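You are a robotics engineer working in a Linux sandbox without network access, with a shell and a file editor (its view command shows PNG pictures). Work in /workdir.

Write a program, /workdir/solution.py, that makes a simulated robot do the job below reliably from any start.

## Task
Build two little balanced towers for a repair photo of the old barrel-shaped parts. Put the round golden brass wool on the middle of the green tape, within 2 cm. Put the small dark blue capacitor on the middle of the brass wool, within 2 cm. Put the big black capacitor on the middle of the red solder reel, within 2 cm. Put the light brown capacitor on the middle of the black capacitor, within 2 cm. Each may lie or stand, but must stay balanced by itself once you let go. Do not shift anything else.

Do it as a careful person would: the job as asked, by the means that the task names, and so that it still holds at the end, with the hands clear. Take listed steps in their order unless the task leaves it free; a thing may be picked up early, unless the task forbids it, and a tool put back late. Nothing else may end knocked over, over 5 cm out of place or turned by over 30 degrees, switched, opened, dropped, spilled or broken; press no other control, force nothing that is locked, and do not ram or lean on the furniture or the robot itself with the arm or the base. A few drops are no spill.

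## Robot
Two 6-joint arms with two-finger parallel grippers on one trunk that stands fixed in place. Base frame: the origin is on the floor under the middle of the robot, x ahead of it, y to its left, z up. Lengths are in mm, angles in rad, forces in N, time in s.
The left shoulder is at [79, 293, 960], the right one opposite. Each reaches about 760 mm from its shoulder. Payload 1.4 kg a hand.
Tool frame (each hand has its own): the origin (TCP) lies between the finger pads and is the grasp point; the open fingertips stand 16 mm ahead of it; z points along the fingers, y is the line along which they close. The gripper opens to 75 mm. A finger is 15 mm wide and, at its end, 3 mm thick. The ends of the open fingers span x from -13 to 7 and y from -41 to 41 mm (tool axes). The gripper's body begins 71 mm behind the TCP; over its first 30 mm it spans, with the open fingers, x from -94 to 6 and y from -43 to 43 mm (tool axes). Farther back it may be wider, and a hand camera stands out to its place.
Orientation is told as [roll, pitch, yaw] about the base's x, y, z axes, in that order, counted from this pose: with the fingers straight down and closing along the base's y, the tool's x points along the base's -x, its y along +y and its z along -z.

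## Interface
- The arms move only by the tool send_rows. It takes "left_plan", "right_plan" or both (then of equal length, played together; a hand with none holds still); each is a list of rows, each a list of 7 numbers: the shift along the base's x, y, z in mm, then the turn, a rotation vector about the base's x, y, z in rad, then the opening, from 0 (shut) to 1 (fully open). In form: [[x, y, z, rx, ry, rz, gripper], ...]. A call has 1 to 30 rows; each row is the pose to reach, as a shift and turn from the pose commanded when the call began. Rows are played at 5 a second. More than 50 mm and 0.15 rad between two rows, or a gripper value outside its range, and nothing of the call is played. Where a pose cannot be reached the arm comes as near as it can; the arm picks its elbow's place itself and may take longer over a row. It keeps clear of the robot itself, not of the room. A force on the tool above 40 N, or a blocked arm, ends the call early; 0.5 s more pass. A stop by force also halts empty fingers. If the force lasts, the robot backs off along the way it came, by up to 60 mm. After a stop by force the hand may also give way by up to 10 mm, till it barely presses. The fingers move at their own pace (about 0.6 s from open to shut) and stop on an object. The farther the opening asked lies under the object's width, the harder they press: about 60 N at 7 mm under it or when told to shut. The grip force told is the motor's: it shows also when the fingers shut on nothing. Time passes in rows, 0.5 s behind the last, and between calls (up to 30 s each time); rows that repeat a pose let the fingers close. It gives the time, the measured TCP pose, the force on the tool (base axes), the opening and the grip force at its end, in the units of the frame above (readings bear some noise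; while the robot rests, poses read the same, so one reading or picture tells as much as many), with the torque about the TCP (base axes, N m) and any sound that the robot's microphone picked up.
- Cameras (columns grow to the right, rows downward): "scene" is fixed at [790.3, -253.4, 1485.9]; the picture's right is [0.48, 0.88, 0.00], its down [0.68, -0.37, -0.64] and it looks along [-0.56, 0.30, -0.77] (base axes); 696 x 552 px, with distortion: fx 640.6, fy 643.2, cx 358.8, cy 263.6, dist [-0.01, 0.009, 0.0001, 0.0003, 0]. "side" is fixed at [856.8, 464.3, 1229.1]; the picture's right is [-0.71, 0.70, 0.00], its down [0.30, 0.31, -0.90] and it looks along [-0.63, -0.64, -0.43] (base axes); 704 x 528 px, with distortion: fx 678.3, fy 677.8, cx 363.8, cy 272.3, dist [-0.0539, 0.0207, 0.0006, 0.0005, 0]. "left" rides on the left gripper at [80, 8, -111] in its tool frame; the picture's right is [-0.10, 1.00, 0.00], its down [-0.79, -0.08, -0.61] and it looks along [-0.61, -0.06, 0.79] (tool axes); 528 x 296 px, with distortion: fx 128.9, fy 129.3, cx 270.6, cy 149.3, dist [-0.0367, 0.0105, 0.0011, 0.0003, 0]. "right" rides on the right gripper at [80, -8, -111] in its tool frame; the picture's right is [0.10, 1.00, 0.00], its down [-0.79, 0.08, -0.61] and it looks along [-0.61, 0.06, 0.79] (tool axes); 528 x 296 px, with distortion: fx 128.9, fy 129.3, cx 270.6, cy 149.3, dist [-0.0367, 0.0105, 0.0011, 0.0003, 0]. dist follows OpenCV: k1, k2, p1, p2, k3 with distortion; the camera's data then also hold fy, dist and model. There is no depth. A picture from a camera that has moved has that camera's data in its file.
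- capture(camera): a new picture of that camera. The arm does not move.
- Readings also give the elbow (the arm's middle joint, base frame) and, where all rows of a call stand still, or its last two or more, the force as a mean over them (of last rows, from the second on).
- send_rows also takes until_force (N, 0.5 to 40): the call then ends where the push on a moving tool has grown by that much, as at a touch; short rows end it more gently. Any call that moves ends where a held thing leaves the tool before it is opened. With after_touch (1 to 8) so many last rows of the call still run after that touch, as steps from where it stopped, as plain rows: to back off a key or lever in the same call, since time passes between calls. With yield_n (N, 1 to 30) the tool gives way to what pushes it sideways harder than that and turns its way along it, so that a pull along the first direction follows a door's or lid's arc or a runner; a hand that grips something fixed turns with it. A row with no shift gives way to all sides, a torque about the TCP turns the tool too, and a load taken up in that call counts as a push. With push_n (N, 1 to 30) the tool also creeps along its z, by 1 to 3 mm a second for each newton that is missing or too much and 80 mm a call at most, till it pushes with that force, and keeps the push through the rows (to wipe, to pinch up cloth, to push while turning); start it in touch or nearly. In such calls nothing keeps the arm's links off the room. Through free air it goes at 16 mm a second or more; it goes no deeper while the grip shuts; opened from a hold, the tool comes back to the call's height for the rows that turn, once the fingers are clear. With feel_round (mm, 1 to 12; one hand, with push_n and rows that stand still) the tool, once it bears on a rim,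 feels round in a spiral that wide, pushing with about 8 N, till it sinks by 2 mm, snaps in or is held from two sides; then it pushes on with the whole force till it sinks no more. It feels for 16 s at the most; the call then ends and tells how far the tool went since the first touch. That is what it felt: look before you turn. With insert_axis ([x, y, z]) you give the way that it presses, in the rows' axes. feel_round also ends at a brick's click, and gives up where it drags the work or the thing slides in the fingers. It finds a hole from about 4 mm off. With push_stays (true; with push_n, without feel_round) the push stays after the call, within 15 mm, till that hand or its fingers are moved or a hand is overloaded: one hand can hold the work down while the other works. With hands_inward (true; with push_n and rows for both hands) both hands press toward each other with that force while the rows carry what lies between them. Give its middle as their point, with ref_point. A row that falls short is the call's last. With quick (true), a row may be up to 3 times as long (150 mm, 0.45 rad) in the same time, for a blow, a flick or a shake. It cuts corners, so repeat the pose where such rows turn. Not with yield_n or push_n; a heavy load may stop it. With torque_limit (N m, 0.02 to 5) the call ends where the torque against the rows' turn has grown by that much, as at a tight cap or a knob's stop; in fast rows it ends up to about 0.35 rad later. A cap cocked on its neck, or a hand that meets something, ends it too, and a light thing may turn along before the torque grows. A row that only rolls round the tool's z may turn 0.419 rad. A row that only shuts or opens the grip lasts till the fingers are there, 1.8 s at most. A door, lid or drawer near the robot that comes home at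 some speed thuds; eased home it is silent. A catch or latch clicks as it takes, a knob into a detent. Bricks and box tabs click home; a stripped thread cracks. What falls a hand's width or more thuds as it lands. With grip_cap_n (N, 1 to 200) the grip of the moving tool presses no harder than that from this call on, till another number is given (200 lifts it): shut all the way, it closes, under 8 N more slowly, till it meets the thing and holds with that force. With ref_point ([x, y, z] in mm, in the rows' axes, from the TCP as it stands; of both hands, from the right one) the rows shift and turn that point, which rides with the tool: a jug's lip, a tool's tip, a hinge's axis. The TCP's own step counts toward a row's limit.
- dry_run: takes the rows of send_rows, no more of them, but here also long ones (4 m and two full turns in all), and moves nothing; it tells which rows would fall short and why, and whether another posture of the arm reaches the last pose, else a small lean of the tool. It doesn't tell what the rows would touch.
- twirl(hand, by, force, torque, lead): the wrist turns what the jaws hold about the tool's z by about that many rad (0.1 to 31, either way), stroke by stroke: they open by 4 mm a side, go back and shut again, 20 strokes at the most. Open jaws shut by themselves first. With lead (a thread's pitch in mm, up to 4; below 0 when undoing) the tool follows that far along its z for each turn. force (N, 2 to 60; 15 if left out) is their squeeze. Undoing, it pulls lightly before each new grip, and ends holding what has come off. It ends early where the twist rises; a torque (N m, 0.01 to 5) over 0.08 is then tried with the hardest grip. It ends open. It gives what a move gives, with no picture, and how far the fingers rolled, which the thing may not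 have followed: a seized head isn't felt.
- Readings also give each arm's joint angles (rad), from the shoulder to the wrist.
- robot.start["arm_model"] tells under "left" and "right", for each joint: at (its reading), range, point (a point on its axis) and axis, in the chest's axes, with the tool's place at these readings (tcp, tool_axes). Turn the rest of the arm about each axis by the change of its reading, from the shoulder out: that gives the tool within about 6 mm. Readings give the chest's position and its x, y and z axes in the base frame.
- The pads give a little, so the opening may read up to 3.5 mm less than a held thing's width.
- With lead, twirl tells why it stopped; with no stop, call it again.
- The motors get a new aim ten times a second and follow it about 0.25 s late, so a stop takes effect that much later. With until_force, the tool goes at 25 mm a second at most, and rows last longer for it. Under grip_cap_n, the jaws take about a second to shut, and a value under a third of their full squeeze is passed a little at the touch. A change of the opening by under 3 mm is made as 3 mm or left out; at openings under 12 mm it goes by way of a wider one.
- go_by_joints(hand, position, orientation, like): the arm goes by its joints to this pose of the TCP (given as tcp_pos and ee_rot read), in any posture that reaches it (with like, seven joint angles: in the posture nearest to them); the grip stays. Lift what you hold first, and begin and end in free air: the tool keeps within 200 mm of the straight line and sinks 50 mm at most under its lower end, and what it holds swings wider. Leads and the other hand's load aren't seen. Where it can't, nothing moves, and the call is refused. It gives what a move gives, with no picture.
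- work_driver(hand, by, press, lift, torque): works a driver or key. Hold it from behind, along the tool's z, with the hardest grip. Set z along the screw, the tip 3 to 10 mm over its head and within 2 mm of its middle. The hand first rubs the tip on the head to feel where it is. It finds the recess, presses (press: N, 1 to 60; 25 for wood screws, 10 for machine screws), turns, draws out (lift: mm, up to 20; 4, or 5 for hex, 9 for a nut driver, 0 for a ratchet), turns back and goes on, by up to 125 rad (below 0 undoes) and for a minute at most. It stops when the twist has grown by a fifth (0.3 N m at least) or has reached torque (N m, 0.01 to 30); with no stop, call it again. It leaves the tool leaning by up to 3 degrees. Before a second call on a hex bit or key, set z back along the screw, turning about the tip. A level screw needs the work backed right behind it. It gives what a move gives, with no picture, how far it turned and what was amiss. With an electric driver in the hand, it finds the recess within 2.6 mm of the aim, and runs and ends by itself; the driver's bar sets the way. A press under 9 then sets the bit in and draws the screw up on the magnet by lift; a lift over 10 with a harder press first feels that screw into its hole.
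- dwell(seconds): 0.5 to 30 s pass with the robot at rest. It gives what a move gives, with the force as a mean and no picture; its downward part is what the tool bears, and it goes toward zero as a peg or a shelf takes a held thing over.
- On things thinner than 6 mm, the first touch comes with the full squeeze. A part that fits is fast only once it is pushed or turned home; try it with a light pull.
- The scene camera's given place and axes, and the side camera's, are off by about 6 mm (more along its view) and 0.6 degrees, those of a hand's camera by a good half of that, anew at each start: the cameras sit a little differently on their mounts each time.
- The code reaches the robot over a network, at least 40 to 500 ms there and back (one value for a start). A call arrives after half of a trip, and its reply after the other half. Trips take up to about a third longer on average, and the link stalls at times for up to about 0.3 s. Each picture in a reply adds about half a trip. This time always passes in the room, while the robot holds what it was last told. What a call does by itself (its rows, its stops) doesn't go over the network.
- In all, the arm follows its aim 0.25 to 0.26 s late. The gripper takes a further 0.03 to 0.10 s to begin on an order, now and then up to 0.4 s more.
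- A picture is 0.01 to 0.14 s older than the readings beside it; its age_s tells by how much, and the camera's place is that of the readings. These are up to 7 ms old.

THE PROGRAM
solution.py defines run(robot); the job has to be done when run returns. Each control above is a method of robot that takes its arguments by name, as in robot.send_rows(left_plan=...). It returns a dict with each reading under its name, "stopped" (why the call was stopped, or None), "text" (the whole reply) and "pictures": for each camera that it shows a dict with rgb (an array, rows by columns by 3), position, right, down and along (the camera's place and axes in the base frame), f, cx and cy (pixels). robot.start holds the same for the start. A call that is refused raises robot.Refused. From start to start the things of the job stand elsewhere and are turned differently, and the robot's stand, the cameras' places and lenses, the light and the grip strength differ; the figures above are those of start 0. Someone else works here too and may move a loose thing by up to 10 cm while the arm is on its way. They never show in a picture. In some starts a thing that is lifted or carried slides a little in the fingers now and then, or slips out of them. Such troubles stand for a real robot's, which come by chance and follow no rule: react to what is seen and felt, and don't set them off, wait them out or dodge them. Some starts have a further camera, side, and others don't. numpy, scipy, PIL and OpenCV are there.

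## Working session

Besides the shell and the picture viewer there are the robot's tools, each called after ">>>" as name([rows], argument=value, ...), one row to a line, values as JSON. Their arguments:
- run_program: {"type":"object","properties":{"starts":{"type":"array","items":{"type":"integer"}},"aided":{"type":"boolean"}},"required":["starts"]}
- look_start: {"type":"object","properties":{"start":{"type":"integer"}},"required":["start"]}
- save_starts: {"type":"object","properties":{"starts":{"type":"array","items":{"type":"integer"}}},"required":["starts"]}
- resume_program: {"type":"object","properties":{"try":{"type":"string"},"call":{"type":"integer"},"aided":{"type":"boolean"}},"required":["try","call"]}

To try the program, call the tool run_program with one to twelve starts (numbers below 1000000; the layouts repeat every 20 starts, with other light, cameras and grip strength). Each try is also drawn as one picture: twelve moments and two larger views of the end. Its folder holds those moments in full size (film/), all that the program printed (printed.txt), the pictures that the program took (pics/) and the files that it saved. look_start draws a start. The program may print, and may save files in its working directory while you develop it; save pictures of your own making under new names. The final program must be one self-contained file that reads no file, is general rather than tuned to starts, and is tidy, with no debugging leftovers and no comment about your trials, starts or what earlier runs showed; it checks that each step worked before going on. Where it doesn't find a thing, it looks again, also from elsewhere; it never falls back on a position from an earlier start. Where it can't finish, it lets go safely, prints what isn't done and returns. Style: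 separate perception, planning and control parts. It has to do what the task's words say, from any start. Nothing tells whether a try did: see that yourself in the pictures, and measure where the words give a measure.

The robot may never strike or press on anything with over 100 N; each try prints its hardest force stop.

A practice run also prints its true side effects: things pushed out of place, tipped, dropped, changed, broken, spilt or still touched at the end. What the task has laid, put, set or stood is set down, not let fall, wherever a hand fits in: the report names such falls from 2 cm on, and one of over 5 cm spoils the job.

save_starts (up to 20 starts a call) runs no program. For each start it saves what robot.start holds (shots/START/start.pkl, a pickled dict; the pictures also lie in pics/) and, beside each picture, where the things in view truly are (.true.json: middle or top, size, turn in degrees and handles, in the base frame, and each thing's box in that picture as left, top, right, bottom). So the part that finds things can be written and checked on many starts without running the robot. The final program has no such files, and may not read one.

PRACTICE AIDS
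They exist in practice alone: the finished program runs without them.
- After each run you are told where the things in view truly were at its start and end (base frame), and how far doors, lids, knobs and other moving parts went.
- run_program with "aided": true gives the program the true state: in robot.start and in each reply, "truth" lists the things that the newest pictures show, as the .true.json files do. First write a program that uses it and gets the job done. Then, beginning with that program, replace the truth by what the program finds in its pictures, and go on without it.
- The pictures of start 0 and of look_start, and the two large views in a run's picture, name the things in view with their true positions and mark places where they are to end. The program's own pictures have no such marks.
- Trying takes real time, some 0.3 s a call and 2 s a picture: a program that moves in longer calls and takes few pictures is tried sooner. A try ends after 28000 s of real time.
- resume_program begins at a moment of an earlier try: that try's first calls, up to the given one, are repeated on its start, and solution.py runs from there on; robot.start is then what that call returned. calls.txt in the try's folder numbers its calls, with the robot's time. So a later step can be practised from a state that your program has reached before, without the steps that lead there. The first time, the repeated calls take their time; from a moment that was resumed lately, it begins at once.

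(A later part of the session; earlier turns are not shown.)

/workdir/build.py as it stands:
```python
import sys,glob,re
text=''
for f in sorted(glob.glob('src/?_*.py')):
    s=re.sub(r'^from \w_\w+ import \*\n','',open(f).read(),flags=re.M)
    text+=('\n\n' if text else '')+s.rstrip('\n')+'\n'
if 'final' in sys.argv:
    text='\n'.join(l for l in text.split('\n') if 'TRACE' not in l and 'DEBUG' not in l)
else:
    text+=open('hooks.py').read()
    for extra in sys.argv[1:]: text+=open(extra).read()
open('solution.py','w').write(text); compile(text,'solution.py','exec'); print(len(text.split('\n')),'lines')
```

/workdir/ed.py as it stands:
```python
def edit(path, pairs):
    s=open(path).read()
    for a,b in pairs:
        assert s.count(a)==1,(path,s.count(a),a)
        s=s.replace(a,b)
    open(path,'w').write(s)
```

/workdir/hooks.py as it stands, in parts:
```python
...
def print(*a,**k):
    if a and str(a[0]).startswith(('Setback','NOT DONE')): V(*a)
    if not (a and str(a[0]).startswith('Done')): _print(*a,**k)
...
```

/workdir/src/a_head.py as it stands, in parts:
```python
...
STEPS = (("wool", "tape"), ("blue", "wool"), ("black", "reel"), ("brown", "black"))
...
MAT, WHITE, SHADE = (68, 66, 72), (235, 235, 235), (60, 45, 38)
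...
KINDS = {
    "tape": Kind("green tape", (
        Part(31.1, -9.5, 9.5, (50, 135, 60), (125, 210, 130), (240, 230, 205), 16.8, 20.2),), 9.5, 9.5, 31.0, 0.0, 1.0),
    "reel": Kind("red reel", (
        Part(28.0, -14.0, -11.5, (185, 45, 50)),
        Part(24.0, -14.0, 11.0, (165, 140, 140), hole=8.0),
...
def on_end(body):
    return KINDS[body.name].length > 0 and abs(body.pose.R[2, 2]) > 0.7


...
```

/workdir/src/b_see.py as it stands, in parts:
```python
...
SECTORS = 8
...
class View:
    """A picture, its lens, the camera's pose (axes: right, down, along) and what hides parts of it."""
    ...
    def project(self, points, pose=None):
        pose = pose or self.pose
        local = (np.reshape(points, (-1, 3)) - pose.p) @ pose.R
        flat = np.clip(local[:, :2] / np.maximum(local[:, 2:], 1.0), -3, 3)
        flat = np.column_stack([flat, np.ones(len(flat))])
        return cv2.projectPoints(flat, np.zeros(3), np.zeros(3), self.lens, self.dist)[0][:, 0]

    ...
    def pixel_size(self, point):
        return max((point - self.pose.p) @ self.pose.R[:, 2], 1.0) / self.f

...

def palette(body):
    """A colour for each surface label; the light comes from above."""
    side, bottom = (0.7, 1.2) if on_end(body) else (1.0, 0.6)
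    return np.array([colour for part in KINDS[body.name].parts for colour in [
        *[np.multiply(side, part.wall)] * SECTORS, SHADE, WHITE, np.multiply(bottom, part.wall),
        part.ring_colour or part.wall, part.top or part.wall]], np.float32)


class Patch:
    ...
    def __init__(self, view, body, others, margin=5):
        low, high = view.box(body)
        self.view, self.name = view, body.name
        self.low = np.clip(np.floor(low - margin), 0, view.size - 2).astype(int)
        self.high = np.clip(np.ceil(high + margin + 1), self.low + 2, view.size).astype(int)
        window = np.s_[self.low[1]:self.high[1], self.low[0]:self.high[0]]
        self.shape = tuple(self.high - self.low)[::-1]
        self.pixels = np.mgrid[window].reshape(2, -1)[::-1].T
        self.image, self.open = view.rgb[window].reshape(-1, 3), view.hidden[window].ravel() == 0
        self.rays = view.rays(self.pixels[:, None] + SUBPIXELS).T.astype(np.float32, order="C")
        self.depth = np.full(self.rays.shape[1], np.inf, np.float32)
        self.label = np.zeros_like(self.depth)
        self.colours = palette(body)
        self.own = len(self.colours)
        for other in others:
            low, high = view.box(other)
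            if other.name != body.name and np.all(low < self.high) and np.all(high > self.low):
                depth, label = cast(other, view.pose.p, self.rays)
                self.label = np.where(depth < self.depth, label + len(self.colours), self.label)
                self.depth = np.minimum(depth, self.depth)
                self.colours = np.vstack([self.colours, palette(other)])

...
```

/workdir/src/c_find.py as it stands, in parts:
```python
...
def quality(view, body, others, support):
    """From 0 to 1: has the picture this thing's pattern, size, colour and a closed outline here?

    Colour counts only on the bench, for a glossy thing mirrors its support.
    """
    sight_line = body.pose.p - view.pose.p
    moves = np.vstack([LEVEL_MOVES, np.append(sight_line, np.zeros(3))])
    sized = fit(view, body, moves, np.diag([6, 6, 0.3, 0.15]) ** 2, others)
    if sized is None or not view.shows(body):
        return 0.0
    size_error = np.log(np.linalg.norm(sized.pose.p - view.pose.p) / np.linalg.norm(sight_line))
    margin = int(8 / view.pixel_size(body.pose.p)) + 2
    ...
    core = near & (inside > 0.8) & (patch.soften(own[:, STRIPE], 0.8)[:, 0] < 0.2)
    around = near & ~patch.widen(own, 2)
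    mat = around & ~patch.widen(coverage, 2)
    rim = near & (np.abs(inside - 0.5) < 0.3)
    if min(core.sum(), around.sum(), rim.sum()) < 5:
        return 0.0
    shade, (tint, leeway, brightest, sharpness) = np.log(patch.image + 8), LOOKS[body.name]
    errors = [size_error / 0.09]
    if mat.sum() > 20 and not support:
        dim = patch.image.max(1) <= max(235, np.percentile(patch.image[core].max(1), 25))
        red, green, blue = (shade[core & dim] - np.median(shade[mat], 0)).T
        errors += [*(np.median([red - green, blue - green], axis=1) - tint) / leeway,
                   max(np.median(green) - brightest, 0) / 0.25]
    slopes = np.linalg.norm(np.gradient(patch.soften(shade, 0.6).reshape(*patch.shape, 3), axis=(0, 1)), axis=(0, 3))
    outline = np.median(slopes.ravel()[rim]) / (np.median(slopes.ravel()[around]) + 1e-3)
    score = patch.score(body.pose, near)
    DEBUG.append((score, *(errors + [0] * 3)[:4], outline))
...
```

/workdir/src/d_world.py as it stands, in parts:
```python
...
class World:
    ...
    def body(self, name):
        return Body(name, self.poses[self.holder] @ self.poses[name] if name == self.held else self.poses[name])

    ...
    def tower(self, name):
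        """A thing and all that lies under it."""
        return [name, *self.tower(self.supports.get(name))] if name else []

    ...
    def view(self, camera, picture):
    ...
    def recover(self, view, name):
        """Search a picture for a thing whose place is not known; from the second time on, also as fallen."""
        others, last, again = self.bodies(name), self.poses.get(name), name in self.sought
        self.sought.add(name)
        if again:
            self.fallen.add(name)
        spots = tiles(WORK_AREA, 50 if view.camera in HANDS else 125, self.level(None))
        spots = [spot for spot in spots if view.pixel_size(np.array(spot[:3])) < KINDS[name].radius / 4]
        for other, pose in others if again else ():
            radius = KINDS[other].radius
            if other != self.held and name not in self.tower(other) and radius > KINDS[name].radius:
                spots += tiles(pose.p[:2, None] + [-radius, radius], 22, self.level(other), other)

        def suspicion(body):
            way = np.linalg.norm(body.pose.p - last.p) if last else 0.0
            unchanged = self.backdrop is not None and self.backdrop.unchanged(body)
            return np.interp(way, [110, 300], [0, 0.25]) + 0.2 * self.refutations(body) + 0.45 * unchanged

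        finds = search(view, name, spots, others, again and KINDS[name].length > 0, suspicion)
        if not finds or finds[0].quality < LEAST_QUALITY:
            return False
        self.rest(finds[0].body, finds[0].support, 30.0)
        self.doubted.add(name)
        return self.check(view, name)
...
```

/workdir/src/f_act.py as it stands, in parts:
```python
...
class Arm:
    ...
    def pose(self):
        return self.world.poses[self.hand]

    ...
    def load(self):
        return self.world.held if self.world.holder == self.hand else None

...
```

View /workdir/runs/020_start105/film.png

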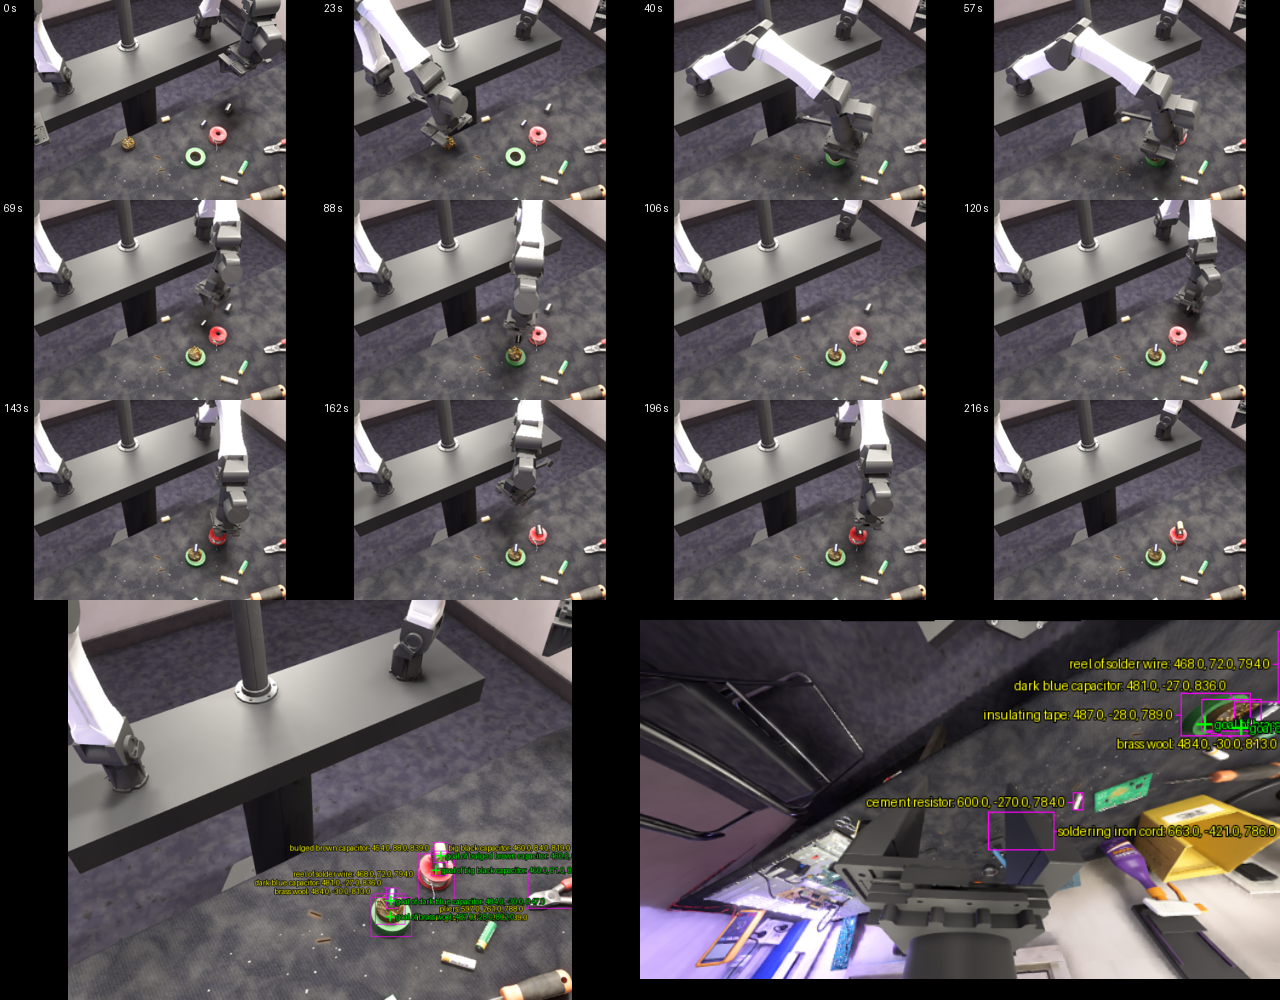

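```bash
cd /workdir && cp solution.py old/solution_020.py && rm -rf old/src_ctx5 && cp -r src old/src_ctx5; cat x_drop.py; cat x_resume.py; grep -v "^      \|^#" runs/019_start20/verb.txt | cut -c1-260 | head -70
```

```text
# fault injection: things slip once while carried, some from higher up and tilted
SLIPPED=set(); INJ={}
_send=Spy.send_rows
def _slip_send(s,**kw):
    h='left' if 'left_plan' in kw else 'right'; rows=kw[h+'_plan']; n=INJ.get('load')
    if n and n not in SLIPPED and len(rows)>=3 and np.hypot(*rows[-1][:2])>25:
        SLIPPED.add(n); rng=np.random.default_rng(int(abs(s.start['left_tcp_pos'][0])*10)+len(SLIPPED))
        if rng.random()<PDROP and n!='wool':
            k=int(rng.integers(2,len(rows)+1)); rows=[list(r) for r in rows[:k]]
            s.r.send_rows(**{h+'_plan':rows})
            y=INJ['arm'].pose.R[:,1]*0.14*rng.choice([1,1,-1])
            s.r.send_rows(**{h+'_plan':[[0,0,9*i,*(y*i),0] for i in range(1,6)]})
            r=dict(_send(s,**{h+'_plan':[[0]*6+[.6]]*3+[[0]*7]*4})); r['stopped']='slip'; P('INJECT slip',n,np.array(r[h+'_tcp_pos']),'call',len(LOG)); return r
    return _send(s,**kw)
PDROP=1
Spy.send_rows=_slip_send
spy(Arm,'follow',before=lambda s,p:INJ.update(load=s.load,arm=s),after=lambda s,r,p:INJ.clear())
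spy(Job,'clear_up',before=lambda s:INJ.clear())
spy(Job,'survey',after=lambda s,r:P('  after survey',{n:(s.world.supports.get(n),s.world.knows(n),str(tc(n)),TRUTH[SH[n]]['tilt'],'err %.0f'%np.linalg.norm(s.world.poses[n].p-tc(n))) for n in KINDS if n in s.world.poses and tc(n) is not None and (not s.world.knows(n) or np.linalg.norm(s.world.poses[n].p-tc(n))>14)}) if not all(map(s.world.knows,KINDS)) or any(tc(n) is not None and np.linalg.norm(s.world.poses[n].p-tc(n))>16 for n in KINDS) else 0)

# resume hook: build a full start from fresh readings
_init=Spy.__init__
def _resume(s,r):
    st=dict(r.start); print(sorted(st))
    if 'arm_model' not in st: st['arm_model']=pickle.load(open('/workdir/shots/20/start.pkl','rb'))['arm_model']
    st.update(r.dwell(seconds=.5)); st['pictures']={}
    for c in('scene','side','left','right'):
        try: q=r.capture(camera=c); st['pictures'][c]=q['pictures'][c]
        except r.Refused: pass
    s.r=r; s.start=st; s.Refused=r.Refused; s.n=0; s.note('start',{},st)
Spy.__init__=_resume
spy(Arm,'__init__',after=lambda s,r,*a:setattr(s,'adrift',4))
   search tape [(0.52, '[ 500.3 -146.9  789.5]', None, ''), (0.1, '[ 673.5 -183.2  789.5]', None, ''), (0.06, '[502.8 -41.3 789.5]', None, ''), (0.03, '[ 689.2 -111.4  789.5]', None, '')]
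   recover tape scene True [ 500.  -147.   789.4] None roll 40 true [ 498.  -146.   789.5]
   search reel [(0.21, '[505.5 -36.  793.9]', None, ''), (0.06, '[510.2 -11.5 793.9]', None, ''), (0.06, '[655.7   7.5 793.9]', None, ''), (0.05, '[ 669.6 -179.1  793.9]', None, '')]
   recover reel scene False
   search wool [(0.01, '[ 671.  -154.7  791.9]', None, ''), (0.0, '[ 653.2 -250.6  791.9]', None, ''), (0.0, '[607.7 117.4 791.9]', None, ''), (0.0, '[444.9 228.7 791.9]', None, '')]
   recover wool scene False
   search brown [(0.24, '[342.3 176.2 788.9]', None, ''), (0.19, '[515.3   5.9 788.9]', None, ''), (0.12, '[ 659.6 -266.9  788.9]', None, ''), (0.11, '[645.8  12.8 788.9]', None, '')]
   recover brown scene False
   search black [(0.5, '[ 345.2 -233.7  790.9]', None, ''), (0.18, '[649.1  19.1 790.9]', None, ''), (0.11, '[ 646.9 -256.   790.9]', None, ''), (0.08, '[ 658.1 -260.9  790.9]', None, '')]
   recover black scene True [ 344.4 -232.1  791.1] None roll 0 true [504.5 -31.3 819. ]
   search blue [(0.15, '[704.8 -29.  788.1]', None, ''), (0.13, '[ 470.1 -110.5  788.1]', None, ''), (0.11, '[ 263.1 -374.4  788.1]', None, ''), (0.09, '[500.  -67.7 788.1]', None, '')]
   recover blue scene False
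   search reel [(0.11, '[507.7 -32.6 794.1]', None, ''), (0.06, '[510.9 -11.3 794.1]', None, ''), (0.06, '[ 670.2 -179.2  794.1]', None, ''), (0.05, '[ 501.6 -167.7  813.1]', 'tape', '')]
   recover reel scene False
   search wool [(0.81, '[ 506.  -157.2  811.1]', 'tape', ''), (0.01, '[ 671.7 -154.7  792.1]', None, ''), (0.0, '[446.2 228.6 792.1]', None, ''), (0.0, '[493.3 197.8 792.1]', None, '')]
   recover wool scene True [ 506.3 -156.5  811.1] tape roll 97 true [ 503.  -155.   810.7]
   search brown [(0.64, '[519.4  13.6 796.6]', None, 'END'), (0.22, '[343.4 176.3 789.1]', None, ''), (0.14, '[516.    5.8 789.1]', None, ''), (0.12, '[ 660.1 -267.   789.1]', None, '')]
   recover brown scene True [519.2  13.5 796.7] None roll 92 true [516.  16. 797.]
   search blue [(0.81, '[ 474.2 -120.2  792.5]', None, 'END'), (0.63, '[ 474.5 -120.2  792.5]', None, 'END'), (0.6, '[ 475.6 -112.   788.2]', None, ''), (0.25, '[ 358.6 -231.7  810.2]', 'black', '')]
   recover blue scene True [ 474.4 -120.1  792.5] None roll 101 true [ 469.3 -116.7  794. ]
   seen ['black', 'blue', 'brown', 'tape', 'wool'] 
   search reel [(0.3, '[501.5 -40.4 794.8]', None, ''), (0.16, '[655.6 264.4 794.8]', None, ''), (0.04, '[640.4  35.2 794.8]', None, '')]
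   recover reel side True [502.  -38.4 794.4] None roll 92 true [501.5 -33.7 794. ]
   seen ['blue', 'reel', 'tape', 'wool'] 
SURVEY {'tape': '[ 0.3 -2.6  0.1]', 'reel': '[ 0.5 -4.6  0.4]', 'wool': '[ 0.4 -3.7  0.6]', 'brown': '[ 1.8 -3.5 -0.1]', 'black': '[-163.  -201.7  -27.6]', 'blue': '[ 2.9 -4.1 -0.8]'} bench 780.4
PLAN blue None None call 5
Setback: no grasp brings the dark blue capacitor to its place.
   search reel [(0.3, '[504.7 -34.7 794.3]', None, ''), (0.02, '[510.  -16.9 794.3]', None, ''), (-0.02, '[654.8   6.5 794.3]', None, ''), (-0.09, '[ 667.5 -181.1  794.3]', None, '')]
   recover reel scene True [504.2 -35.6 794.2] None roll -43 true [501.5 -33.7 794. ]
   seen ['black', 'blue', 'brown', 'reel', 'tape', 'wool'] 
SURVEY {'tape': '[ 0.5 -1.1 -0.2]', 'reel': '[ 2.7 -1.9  0.2]', 'wool': '[ 0.7 -1.8  0.4]', 'brown': '[ 2.  -2.3 -0.3]', 'black': '[-162.7 -198.9  -27.8]', 'blue': '[ 3.  -2.6 -1.1]'} bench 780.2
PLAN blue None ('right', 'cost 5.5 lean -20 head 130', array([ 417.5, -162.5])) call 6
Setback: the dark blue capacitor does not lie as it did.
   search blue [(0.63, '[ 472.9 -119.1  791.5]', None, 'END'), (0.16, '[ 357.4 -228.8  809.2]', 'black', ''), (0.12, '[ 421.1 -102.4  791.5]', None, 'END'), (0.1, '[ 340.7 -225.4  809.2]', 'black', '')]
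   recover blue scene True [ 472.9 -119.3  791.5] None roll 116 true [ 469.3 -116.7  794. ]
   seen ['black', 'blue', 'brown', 'reel', 'tape', 'wool'] 
SURVEY {'tape': '[ 1.3 -0.3 -1. ]', 'reel': '[ 2.9 -2.1 -0.9]', 'wool': '[ 1.3 -0.  -0.6]', 'brown': '[ 2.2 -2.4 -1.2]', 'black': '[-160.9 -197.4  -28.8]', 'blue': '[ 3.5 -2.6 -2.5]'} bench 779.2
PLAN blue None ('right', 'cost 5.7 lean -20 head 130', array([ 417.5, -162.5])) call 12
Setback: the dark blue capacitor does not lie as it did.
   search blue [(0.17, '[ 358.3 -229.   809. ]', 'black', ''), (0.11, '[ 419.6 -102.1  791.3]', None, 'END'), (0.08, '[ 341.8 -225.5  809. ]', 'black', ''), (0.08, '[ 348.  -254.1  787. ]', None, '')]
   recover blue scene False
   seen ['black', 'brown', 'reel', 'tape', 'wool'] 
   search blue [(0.29, '[500.1 -34.7 814.2]', 'reel', ''), (0.29, '[500.5 -18.4 814.2]', 'reel', ''), (0.16, '[529.4  -1.1 804.2]', 'brown', ''), (0.1, '[445.1 -15.  790.5]', None, 'END')]
   recover blue side True [502.2 -38.6 814.2] reel roll -90 true [ 469.3 -116.7  794. ]
   seen ['blue', 'brown', 'reel', 'tape', 'wool'] 
SURVEY {'tape': '[ 2.9 -1.5 -2. ]', 'reel': '[ 3.6 -3.5 -2. ]', 'wool': '[ 2.8 -1.  -1.7]', 'brown': '[ 2.9 -3.6 -2.1]', 'black': '[-158.8 -199.4  -29.8]', 'blue': '[32.9 78.1 20.2]'} bench 778.2
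PLAN blue wool ('right', 'cost 1.4 lean 30 head -39', 'wool') call 19
Setback: the dark blue capacitor does not lie as it did.
   search blue [(0.14, '[543.1 -12.1 786.3]', None, ''), (0.11, '[445.1  -0.2 790.6]', None, 'END'), (0.09, '[ 420.7 -102.6  790.6]', None, 'END'), (0.09, '[540.7  26.8 808.6]', 'brown', 'END')]
   recover blue scene False
   seen ['black', 'brown', 'reel', 'tape', 'wool'] 
   search blue [(0.3, '[500.5 -17.7 814. ]', 'reel', ''), (0.24, '[530.7   1.8 804. ]', 'brown', ''), (0.21, '[521.8  52.2 786. ]', None, ''), (0.2, '[517.2  40.2 786. ]', None, '')]
   recover blue side True [501.3 -18.1 814. ] reel roll 0 true [ 469.3 -116.7  794. ]
   seen ['blue', 'brown', 'reel', 'tape', 'wool'] 
SURVEY {'tape': '[ 3.3 -1.  -2.1]', 'reel': '[ 4.  -3.  -2.3]', 'wool': '[ 3.2 -0.6 -2. ]', 'brown': '[ 3.2 -3.2 -2.3]', 'black': '[-158.3 -198.7  -30. ]', 'blue': '[32.  98.6 20. ]'} bench 778.0
PLAN blue wool ('left', 'cost 2.6 lean 45 head -74', 'wool') call 24
Setback: the dark blue capacitor does not lie as it did.
   search blue [(0.11, '[540.1  26.4 808.6]', 'brown', 'END'), (0.1, '[445.9   0.7 790.6]', None, 'END'), (0.1, '[ 421.9 -103.2  790.6]', None, 'END'), (0.08, '[518.9  94.6 790.6]', None, 'END')]
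   recover blue scene False
   seen ['black', 'brown', 'reel', 'tape', 'wool'] 
   search blue [(0.3, '[517.2  29.2 804.1]', 'brown', ''), (0.27, '[525.   63.6 786.1]', None, ''), (0.24, '[524.   65.2 786.1]', None, ''), (0.21, '[521.4  50.9 786.1]', None, '')]
   recover blue side True [516.1  26.9 804. ] brown roll -90 true [ 469.3 -116.7  794. ]
   seen ['blue', 'brown', 'reel', 'tape', 'wool'] 
SURVEY {'tape': '[ 3.2 -0.8 -2. ]', 'reel': '[ 3.8 -2.9 -2.3]', 'wool': '[ 3.  -0.5 -2. ]', 'brown': '[ 3.1 -3.  -2.2]', 'black': '[-158.5 -198.3  -29.9]', 'blue': '[ 46.8 143.6  10. ]'} bench 778.0
PLAN blue wool ('left', 'cost 2.3 lean 45 head -23', 'wool') call 31
Setback: the dark blue capacitor does not lie as it did.
   search blue [(0.11, '[442.2   0.9 790.4]', None, 'END'), (0.09, '[519.1  95.2 790.4]', None, 'END'), (0.09, '[612.3  57.3 790.4]', None, 'END'), (0.09, '[535.6  25.8 804.1]', 'brown', '')]
   recover blue scene False
   seen ['black', 'brown', 'reel', 'tape', 'wool'] 
   search blue [(0.31, '[524.   65.8 785.9]', None, ''), (0.3, '[524.1  65.9 785.9]', None, ''), (0.29, '[525.   64.1 785.9]', None, ''), (0.19, '[529.6  -0.3 803.9]', 'brown', '')]
```

```bash
cd /workdir && grep -n "" runs/019_start20/verb.txt | awk -F: '$1>95' | grep -A32 "PLAN blue None ('right', 'cost 5.5" | cut -c1-200 | head -50; grep -A26 "PLAN blue None ('right', 'cost 5.7" runs/019_start20/verb.txt | cut -c1-200; cat crop.py; ls runs/019_start20/pics | head -20
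```

```text
183:PLAN blue None ('right', 'cost 5.5 lean -20 head 130', array([ 417.5, -162.5])) call 6
184:#6 r 20 [169.8 197.1 -86.6] [ -6.9  14.8 111.9] -> [ 437.1 -243.8  902.9] F [-6.6, -2.0, -1.1] w 32.9 
185:#7 r 9 [ 14.4 142.  -37.6] [-5.9 -1.7 48.7] -> [ 454.1 -100.7  864.6] F [3.6, 3.1, 0.3] w 32.9 
186:#8 capture right
187:      brown sc 0.86 sur  0.6 nz 12.7 [ 3.5 -0.1 -7.7] [ 1.1 -1.6  0.3] sd [0.3 0.2 2.5]
188:      wool  sc 0.58 sur  1.5 nz 23.6 [-4.8  2.6 -0.7] [1.9 6.4] sd [0.2 0.3 2.4]
189:      tape  sc 0.86 sur 10.2 nz 23.4 [-0.  -2.6 -4.5] [5.4 5.4] sd [0.2 0.2 1. ]
190:      reel  sc 0.61 sur  8.9 nz 44.3 [  1.4  -0.3 -21.3] [0.3 1.3] sd [0.4 0.4 3.5]
191:      black sc -0.00 sur 10.7 nz  3.2 [-2.1  1.6 10.2] [22.7 -6.7 -1.1] sd [0.8 0.9 9.8]
192:      blue  sc 0.30 sur  2.0 nz  9.2 [ -1.    0.1 -15.2] [-0.7  0.4  2.1] sd [0.4 0.4 2.3]
193:      blue  sc -0.00 sur 10.3 nz 18.2 [-1.9 15.4 55.4] [-23.8   5.6   7.2] sd [ 1.3  1.7 50.5]
194:      blue  sc -0.00 sur  9.3 nz 17.7 [ -1.5  12.3 -29.9] [-10.7  -1.1   9.1] sd [ 0.7  0.8 20.2]
195:      blue  sc -0.00 sur  8.5 nz 18.4 [ -0.3  12.7 -31.2] [-4.6 10.8  6.8] sd [ 1.   1.3 38.9]
196:      blue  sc -0.00 sur 10.3 nz 18.4 [ -1.6  11.8 -49.4] [-7.5 -8.5  2.9] sd [ 1.2  0.9 25.2]
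197:      blue  sc -0.00 sur 12.1 nz 18.0 [ -1.2  11.8 -64.8] [ -1.1  13.  -21.6] sd [ 1.   0.9 24.1]
198:      blue  sc -0.00 sur  9.0 nz 17.6 [ -1.2  12.9 -34.4] [-4.  -0.5  6.4] sd [ 1.   0.6 13.1]
199:      blue  sc 0.25 sur 13.6 nz 17.8 [ -0.1  10.9 -89. ] [ 4.1 -3.8 12.2] sd [ 0.7  0.9 33.1]
200:      blue  sc 0.24 sur 12.7 nz 18.5 [  1.3  11.5 -78.6] [ 0.7 -5.4 -4. ] sd [ 0.9  0.8 28.4]
201:      blue  sc -0.00 sur 10.3 nz 18.2 [-1.9 15.4 55.4] [-23.8   5.6   7.2] sd [ 1.3  1.7 50.5]
202:      blue  sc -0.00 sur  8.5 nz 18.4 [ -0.3  12.7 -31.2] [-4.6 10.8  6.8] sd [ 1.   1.3 38.9]
203:      blue  sc -0.00 sur  9.3 nz 17.7 [ -1.5  12.3 -29.9] [-10.7  -1.1   9.1] sd [ 0.7  0.8 20.2]
204:      blue  sc -0.00 sur 12.1 nz 18.0 [ -1.2  11.8 -64.8] [ -1.1  13.  -21.6] sd [ 1.   0.9 24.1]
205:      blue  sc -0.00 sur 10.3 nz 18.4 [ -1.6  11.8 -49.4] [-7.5 -8.5  2.9] sd [ 1.2  0.9 25.2]
206:      blue  sc 0.25 sur 13.6 nz 17.8 [ -0.1  10.9 -89. ] [ 4.1 -3.8 12.2] sd [ 0.7  0.9 33.1]
207:      blue  sc -0.00 sur  9.0 nz 17.6 [ -1.2  12.9 -34.4] [-4.  -0.5  6.4] sd [ 1.   0.6 13.1]
208:      blue  sc 0.24 sur 12.7 nz 18.5 [  1.3  11.5 -78.6] [ 0.7 -5.4 -4. ] sd [ 0.9  0.8 28.4]
209:Setback: the dark blue capacitor does not lie as it did.
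210:#9 r 20 [ -94.6 -286.    93.1] [  15.3   -4.6 -112.6] -> [ 362.6 -388.5  952.9] F [5.4, -1.5, 0.6] w 32.9 
211:#10 r 9 [-89.6 -59.   40.4] [ -0.8  -6.  -49.1] -> [ 271.8 -447.3  994.5] F [3.7, -1.4, 1.3] w 32.9 
212:#11 capture scene
213:      brown sc 0.85 sur  0.2 nz 12.5 [ 0.  -0.  -3.4] [-2.3  0.4 -0. ] sd [0.  0.1 1.5]
214:      wool  sc 0.75 sur  0.3 nz 36.6 [-0.5 -0.1  4.1] [ 3.9 -1. ] sd [0.2 0.3 1.3]
215:      black sc 0.72 sur  1.2 nz 17.6 [  0.2   0.1 -45.9] [1.1 3.5 1.9] sd [0.4 0.3 7.2]
PLAN blue None ('right', 'cost 5.7 lean -20 head 130', array([ 417.5, -162.5])) call 12
#12 r 20 [172.4 201.3 -94. ] [ -6.1  14.9 112.8] -> [ 440.6 -244.7  901.8] F [-6.4, -3.4, -0.6] w 32.9 
#13 r 9 [ 13.2 144.8 -40.8] [-5.9 -1.4 49.2] -> [ 455.9 -100.3  865.8] F [-1.9, -2.1, 0.4] w 32.9 
#14 capture right
      brown sc 0.87 sur  0.7 nz 11.3 [ 2.2 -0.1 -4. ] [ 4.  -1.7 -0.5] sd [0.3 0.2 2.9]
      wool  sc 0.68 sur  0.3 nz 21.8 [-2.   1.1  3. ] [1.8 2.4] sd [0.2 0.3 2. ]
      tape  sc 0.91 sur  9.0 nz 13.7 [ 0.4 -2.1 -4.2] [5.4 6.2] sd [0.2 0.2 1.1]
      reel  sc 0.61 sur  9.2 nz 44.2 [  1.3  -0.6 -20.7] [ 0.4 -1.3] sd [0.4 0.4 3.3]
      black sc -0.00 sur  9.5 nz  3.1 [-7.9 -2.5 12.1] [ -2.6 -18.5   6.7] sd [ 0.7  0.8 10.1]
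      blue  sc 0.28 sur  1.9 nz  9.0 [ -2.2   0.8 -11.5] [2.8 0.5 3.6] sd [0.2 0.3 2.7]
      blue  sc -0.00 sur  9.0 nz 17.5 [ -1.   12.1 -57.9] [-1.8  9.3 14.1] sd [ 1.3  1.1 29.9]
      blue  sc -0.00 sur 11.4 nz 18.5 [  1.2  11.2 -75.8] [-8.7  4.   5.9] sd [ 1.1  1.1 29.8]
      blue  sc -0.00 sur 15.5 nz 18.7 [  1.4  11.3 -89.8] [6.4 6.8 6.8] sd [ 1.1  0.9 26.8]
      blue  sc -0.00 sur 16.8 nz 17.8 [  -0.4    9.6 -113.6] [-16.5  -3.3  12.1] sd [ 1.   1.3 32.4]
      blue  sc -0.00 sur  7.0 nz 17.9 [ -0.1  13.4 -23.3] [ 7.3  1.4 10.8] sd [ 1.3  0.7 22. ]
      blue  sc -0.00 sur  7.2 nz 19.0 [  0.1  13.  -26.7] [-7.5 -4.5  9.4] sd [ 1.1  0.9 21.6]
      blue  sc 0.22 sur 14.8 nz 17.2 [  1.1  11.3 -52.2] [ 9.5 -9.5  8.8] sd [ 0.7  0.8 16. ]
      blue  sc 0.19 sur  7.6 nz 17.4 [ -0.8  13.3 -14.3] [ -0.8 -10.3  12.5] sd [ 1.1  0.6 14.3]
      blue  sc -0.00 sur  9.0 nz 17.5 [ -1.   12.1 -57.9] [-1.8  9.3 14.1] sd [ 1.3  1.1 29.9]
      blue  sc -0.00 sur 15.5 nz 18.7 [  1.4  11.3 -89.8] [6.4 6.8 6.8] sd [ 1.1  0.9 26.8]
      blue  sc -0.00 sur 11.4 nz 18.5 [  1.2  11.2 -75.8] [-8.7  4.   5.9] sd [ 1.1  1.1 29.8]
      blue  sc -0.00 sur  7.0 nz 17.9 [ -0.1  13.4 -23.3] [ 7.3  1.4 10.8] sd [ 1.3  0.7 22. ]
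      blue  sc -0.00 sur 16.8 nz 17.8 [  -0.4    9.6 -113.6] [-16.5  -3.3  12.1] sd [ 1.   1.3 32.4]
      blue  sc 0.22 sur 14.8 nz 17.2 [  1.1  11.3 -52.2] [ 9.5 -9.5  8.8] sd [ 0.7  0.8 16. ]
      blue  sc -0.00 sur  7.2 nz 19.0 [  0.1  13.  -26.7] [-7.5 -4.5  9.4] sd [ 1.1  0.9 21.6]
      blue  sc 0.19 sur  7.6 nz 17.4 [ -0.8  13.3 -14.3] [ -0.8 -10.3  12.5] sd [ 1.1  0.6 14.3]
Setback: the dark blue capacitor does not lie as it did.
import sys,cv2,glob,numpy as np
from dev import picfiles
run=sys.argv[1]; ims=[]; PF=picfiles(run)
for c in sys.argv[2:]:
    f=PF[int(c)]; im=cv2.imread(f)
    im=im[60:240,170:370]; im=(255*(im/255.)**0.7).astype(np.uint8)
    im=cv2.resize(im,None,fx=2.4,fy=2.4,interpolation=cv2.INTER_CUBIC); cv2.putText(im,c,(5,20),0,0.7,(0,255,255),2); ims.append(im)
while len(ims)%3: ims.append(ims[0]*0)
cv2.imwrite('v/m.png',np.vstack([np.hstack(ims[i:i+3]) for i in range(0,len(ims),3)]))
427_scene.json
427_scene.png
429_scene.json
429_scene.png
430_side.json
430_side.png
431_left.json
431_left.png
432_right.json
432_right.png
433_left.json
433_left.png
434_right.json
434_right.png
435_scene.json
435_scene.png
436_side.json
436_side.png
437_scene.json
437_scene.png
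```

```bash
cd /workdir && ls runs/019_start20/pics | grep png | sed -n 1,40p | tr '\n' ' '; python3 - <<'E'
import cv2,glob,numpy as np
fs=sorted(glob.glob('runs/019_start20/pics/*_right.png'))[2:8]
print(fs)
ims=[]
for f in fs:
    im=cv2.imread(f)[30:210,150:390]; im=(255*(im/255.)**0.7).astype(np.uint8); im=cv2.resize(im,None,fx=2,fy=2,interpolation=cv2.INTER_CUBIC); cv2.putText(im,f[-13:-4],(5,20),0,0.7,(0,255,255),2); ims.append(im)
cv2.imwrite('v/m.png',np.vstack([np.hstack(ims[i:i+3]) for i in range(0,6,3)]))
E
```

```text
427_scene.png 429_scene.png 430_side.png 431_left.png 432_right.png 433_left.png 434_right.png 435_scene.png 436_side.png 437_scene.png 440_right.png 443_scene.png 446_right.png 449_scene.png 450_side.png 453_right.png 455_scene.png 456_side.png 460_left.png 463_scene.png 464_side.png 466_left.png 469_scene.png 470_side.png 472_left.png 476_scene.png 477_side.png 480_scene.png 481_side.png 484_left.png 487_left.png 490_right.png 493_left.png 497_right.png 500_left.png 503_right.png 505_right.png 509_left.png 511_scene.png 512_side.png ['runs/019_start20/pics/440_right.png', 'runs/019_start20/pics/446_right.png', 'runs/019_start20/pics/453_right.png', 'runs/019_start20/pics/490_right.png', 'runs/019_start20/pics/497_right.png', 'runs/019_start20/pics/503_right.png']
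```

View /workdir/v/m.png

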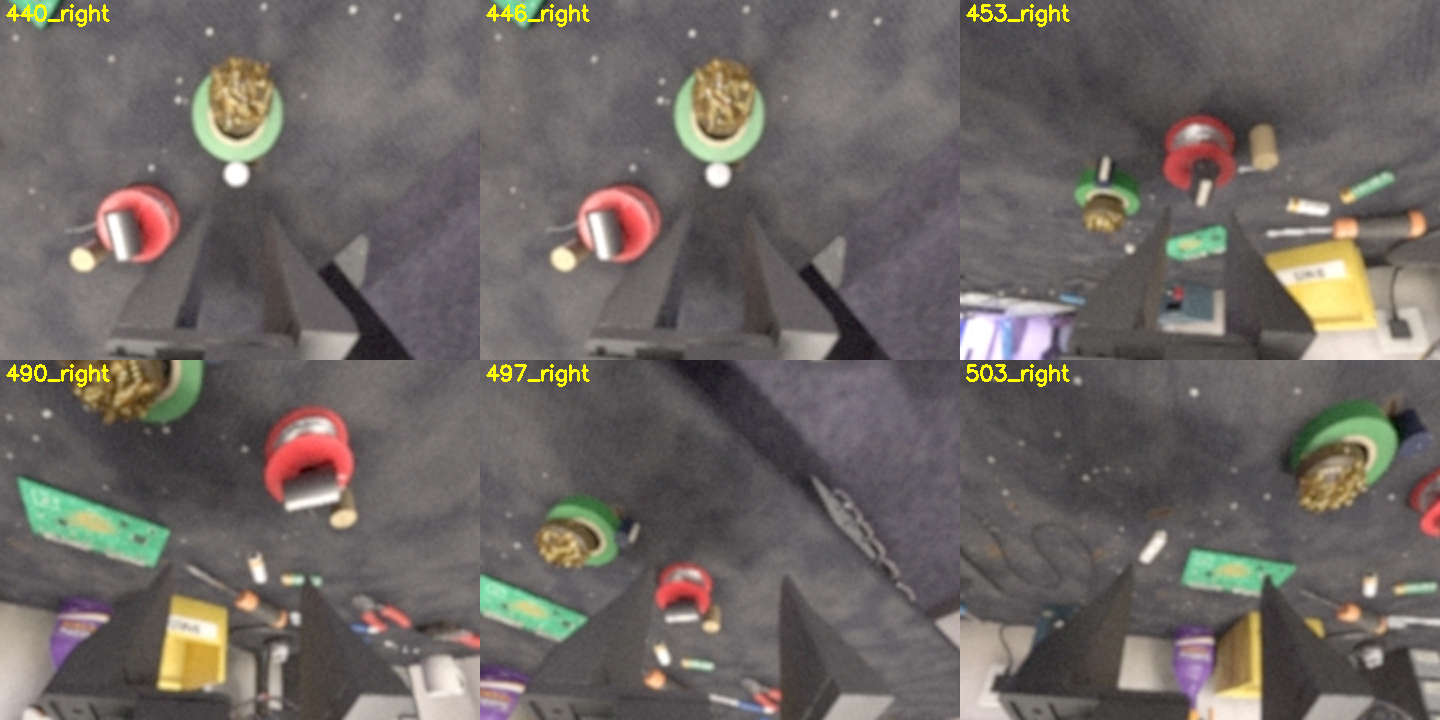

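```bash
cd /workdir && cat dev.py | head -50; cat > t_glare.py <<'E'
import sys,json,glob; sys.path.insert(0,'src')
from f_act import *
from PIL import Image
out=[]
for f in sorted(glob.glob('runs/019_start20/pics/*.png')):
    j=json.load(open(f[:-3]+'json')); j=j.get('camera',j) if isinstance(j.get('camera'),dict) else j
    j['rgb']=np.array(Image.open(f))[...,:3]
    try: v=View(f.split('_')[-1][:-4],j)
    except Exception as e: print(j.keys()); break
    p=np.array([469.3,-116.7,805.])
    px=v.project(p)[0]
    if v.camera in('scene','side') and len(out)>3: continue
    if np.all(px>20) and np.all(px<v.size-20) and v.pixel_size(p)<2.5:
        r=(p-v.pose.p); r/=np.linalg.norm(r)
        h=int(30/v.pixel_size(p))+4; x,y=px.astype(int); im=cv2.copyMakeBorder(j['rgb'],h,h,h,h,0)[y:y+2*h,x:x+2*h]
        im=cv2.resize(np.ascontiguousarray(im[...,::-1]),(160,160),interpolation=cv2.INTER_CUBIC)
        cv2.putText(im,'ray%.0f ax%.0f'%(np.degrees(np.arccos(-r[2])),np.degrees(np.arccos(-v.pose.R[2,2]))),(2,14),0,0.45,(0,255,255),1); out.append((np.arccos(-r[2]),im))
ims=[i for _,i in sorted(out,key=lambda t:t[0])][:24]
while len(ims)%8: ims.append(ims[0]*0)
cv2.imwrite('v/m.png',np.vstack([np.hstack(ims[i:i+8]) for i in range(0,len(ims),8)]))
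E
python3 t_glare.py
```

```text
import sys; sys.path.insert(0,'src')
import pickle,json,glob,numpy as np,cv2
np.set_printoptions(precision=2,suppress=True,linewidth=200)
SH={'tape':'insulating tape','reel':'reel of solder wire','wool':'brass wool','black':'big black capacitor','blue':'dark blue capacitor','brown':'bulged brown capacitor'}
def load(i):
    s=pickle.load(open(f'shots/{i}/start.pkl','rb')); T={}
    for f in glob.glob(f'shots/{i}/pics/*.true.json'):
        for t in json.load(open(f))['things']: T[t['name']]=t
    return s,T
def tpose(T,n):
    t=T[SH[n]]; c=np.array(t['centre'],float); y=np.radians(t['yaw']); cs,sn=np.cos(y),np.sin(y)
    off={'reel':(-10.5,-7.5),'black':(2,0),'blue':(1.7,0),'brown':(0,0)}.get(n,(0,0))
    c[:2]+=[cs*off[0]-sn*off[1],sn*off[0]+cs*off[1]]
    c[2]+={'tape':.5,'wool':-2.3}.get(n,0)
    return c,y
def sheet(ims,path,cols=4,w=480):
    ims=[cv2.resize(np.clip(i,0,255).astype(np.uint8),(w,w//3),interpolation=cv2.INTER_NEAREST) for i in ims]
    while len(ims)%cols: ims.append(ims[0]*0)
    cv2.imwrite(path,np.vstack([np.hstack(ims[i:i+cols]) for i in range(0,len(ims),cols)])[...,::-1])
def truebody(T,n):
    from a_head import Pose,lying,KINDS
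    from b_see import Body
    c,y=tpose(T,n)
    if T[SH[n]]['foot_top_z'][0]==780: c[2]=780+KINDS[n].below
    return Body(n,Pose(c,lying(y) if KINDS[n].length else np.eye(3)))
def picfiles(run):
    import os
    fs=sorted([f for f in glob.glob(f'{run}/pics/*.png') if not os.path.basename(f).startswith('000')],key=lambda f:int(os.path.basename(f).split('_')[0]))
    cs=[i for i,e in enumerate(pickle.load(open(f'{run}/log.pkl','rb'))[0]) if e[0]=='capture']
    assert len(fs)==len(cs),(len(fs),len(cs))
    return dict(zip(cs,fs))
```

View /workdir/v/m.png

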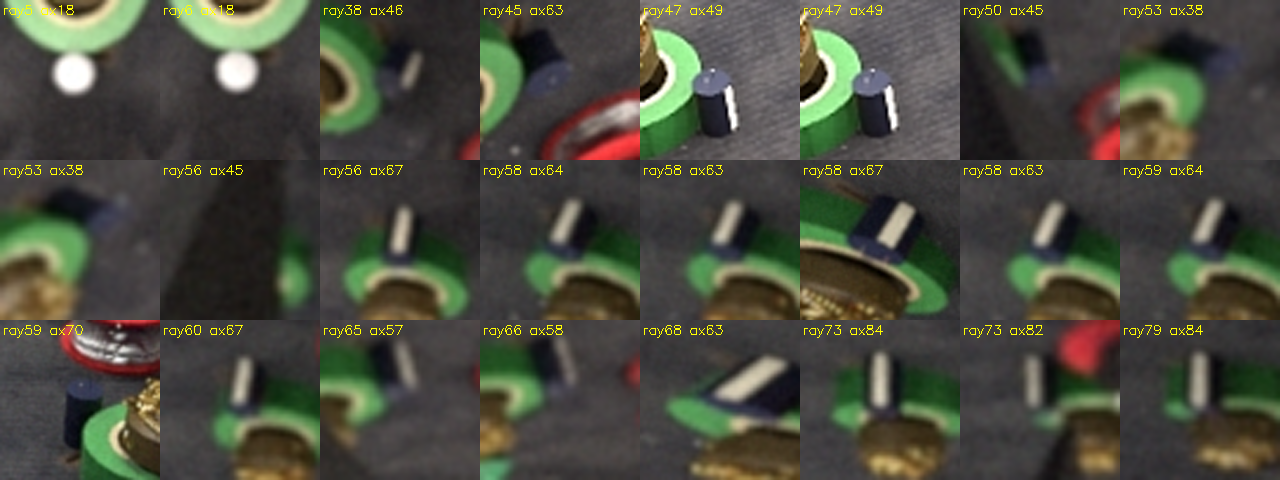

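```bash
cd /workdir && cat > e1.py <<'E'
from ed import edit
edit('src/b_see.py',[
('''def palette(body):
    """A colour for each surface label; the light comes from above."""
    side, bottom = (0.7, 1.2) if on_end(body) else (1.0, 0.6)
    return np.array([colour for part in KINDS[body.name].parts for colour in [
        *[np.multiply(side, part.wall)] * SECTORS, SHADE, WHITE, np.multiply(bottom, part.wall),
        part.ring_colour or part.wall, part.top or part.wall]], np.float32)
''','''def glare(view, body):
    """From 0 to 1: how much the end of a standing capacitor mirrors the light, which comes from above."""
    toward = view.pose.p - body.pose.p
    return on_end(body) * (toward[2] / np.linalg.norm(toward)) ** 16


def palette(view, body):
    """A colour for each surface label."""
    (side, bottom), shine = (0.7, 1.2) if on_end(body) else (1.0, 0.6), 200 * glare(view, body)
    return np.array([colour for part in KINDS[body.name].parts for colour in [
        *[np.multiply(side, part.wall)] * SECTORS, SHADE, WHITE, np.minimum(np.multiply(bottom, part.wall) + shine, 255),
        part.ring_colour or part.wall, part.top or part.wall]], np.float32)
'''),
('self.colours = palette(body)','self.colours = palette(view, body)'),
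('palette(other)])','palette(view, other)])'),
])
edit('src/c_find.py',[
("if mat.sum() > 20 and not support:","if mat.sum() > 20 and not support and glare(view, body) < 0.05:"),
("Colour counts only on the bench, for a glossy thing mirrors its support.","Colour counts only on the bench and out of the glare, for a glossy thing mirrors its support."),
])
edit('src/d_world.py',[
('''            radius = KINDS[other].radius
            if other != self.held and name not in self.tower(other) and radius > KINDS[name].radius:
''','''            radius = KINDS[other].radius
            roomy = (name, other) in STEPS or (not KINDS[other].length and radius > KINDS[name].radius)
            if roomy and other != self.held and name not in self.tower(other):
'''),
])
E
python3 e1.py; grep -n "palette" *.py src/*.py | grep -v "^solution\|^e1" ; cat x_slip.py; python3 build.py x_slip.py
```

```text
src/b_see.py:113:def palette(view, body):
src/b_see.py:136:        self.colours = palette(view, body)
src/b_see.py:144:                self.colours = np.vstack([self.colours, palette(view, other)])

# fault injection: every thing slips once while carried
SLIPPED=set(); INJ={}
_send=Spy.send_rows
def _slip_send(s,**kw):
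    h='left' if 'left_plan' in kw else 'right'; rows=kw[h+'_plan']; n=INJ.get('load')
    if n and n not in SLIPPED and len(rows)>=3 and np.hypot(*rows[-1][:2])>25:
        SLIPPED.add(n); rng=np.random.default_rng(int(abs(s.start['left_tcp_pos'][0])*10)+len(SLIPPED))
        k=int(rng.integers(2,len(rows)+1)); rows=[list(r) for r in rows[:k]]
        for r in rows[max(k-3,0):]: r[6]=min(1,(2*KINDS[n].radius+8)/75)
        s.r.send_rows(**{h+'_plan':rows})
        r=dict(_send(s,**{h+'_plan':[[0]*7]*3})); r['stopped']='slip'; P('INJECT slip',n,np.array(r[h+'_tcp_pos']),'call',len(LOG)); return r
    return _send(s,**kw)
Spy.send_rows=_slip_send
spy(Arm,'follow',before=lambda s,p:INJ.update(load=s.load),after=lambda s,r,p:INJ.clear())
spy(Job,'clear_up',before=lambda s:INJ.clear())
spy(Job,'survey',after=lambda s,r:P('  after survey',{n:(s.world.supports.get(n),s.world.knows(n),str(tc(n)),TRUTH[SH[n]]['tilt'],'err %.0f'%np.linalg.norm(s.world.poses[n].p-tc(n))) for n in KINDS if n in s.world.poses and tc(n) is not None and (not s.world.knows(n) or np.linalg.norm(s.world.poses[n].p-tc(n))>14)}) if not all(map(s.world.knows,KINDS)) or any(tc(n) is not None and np.linalg.norm(s.world.poses[n].p-tc(n))>16 for n in KINDS) else 0)
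1726 lines
```

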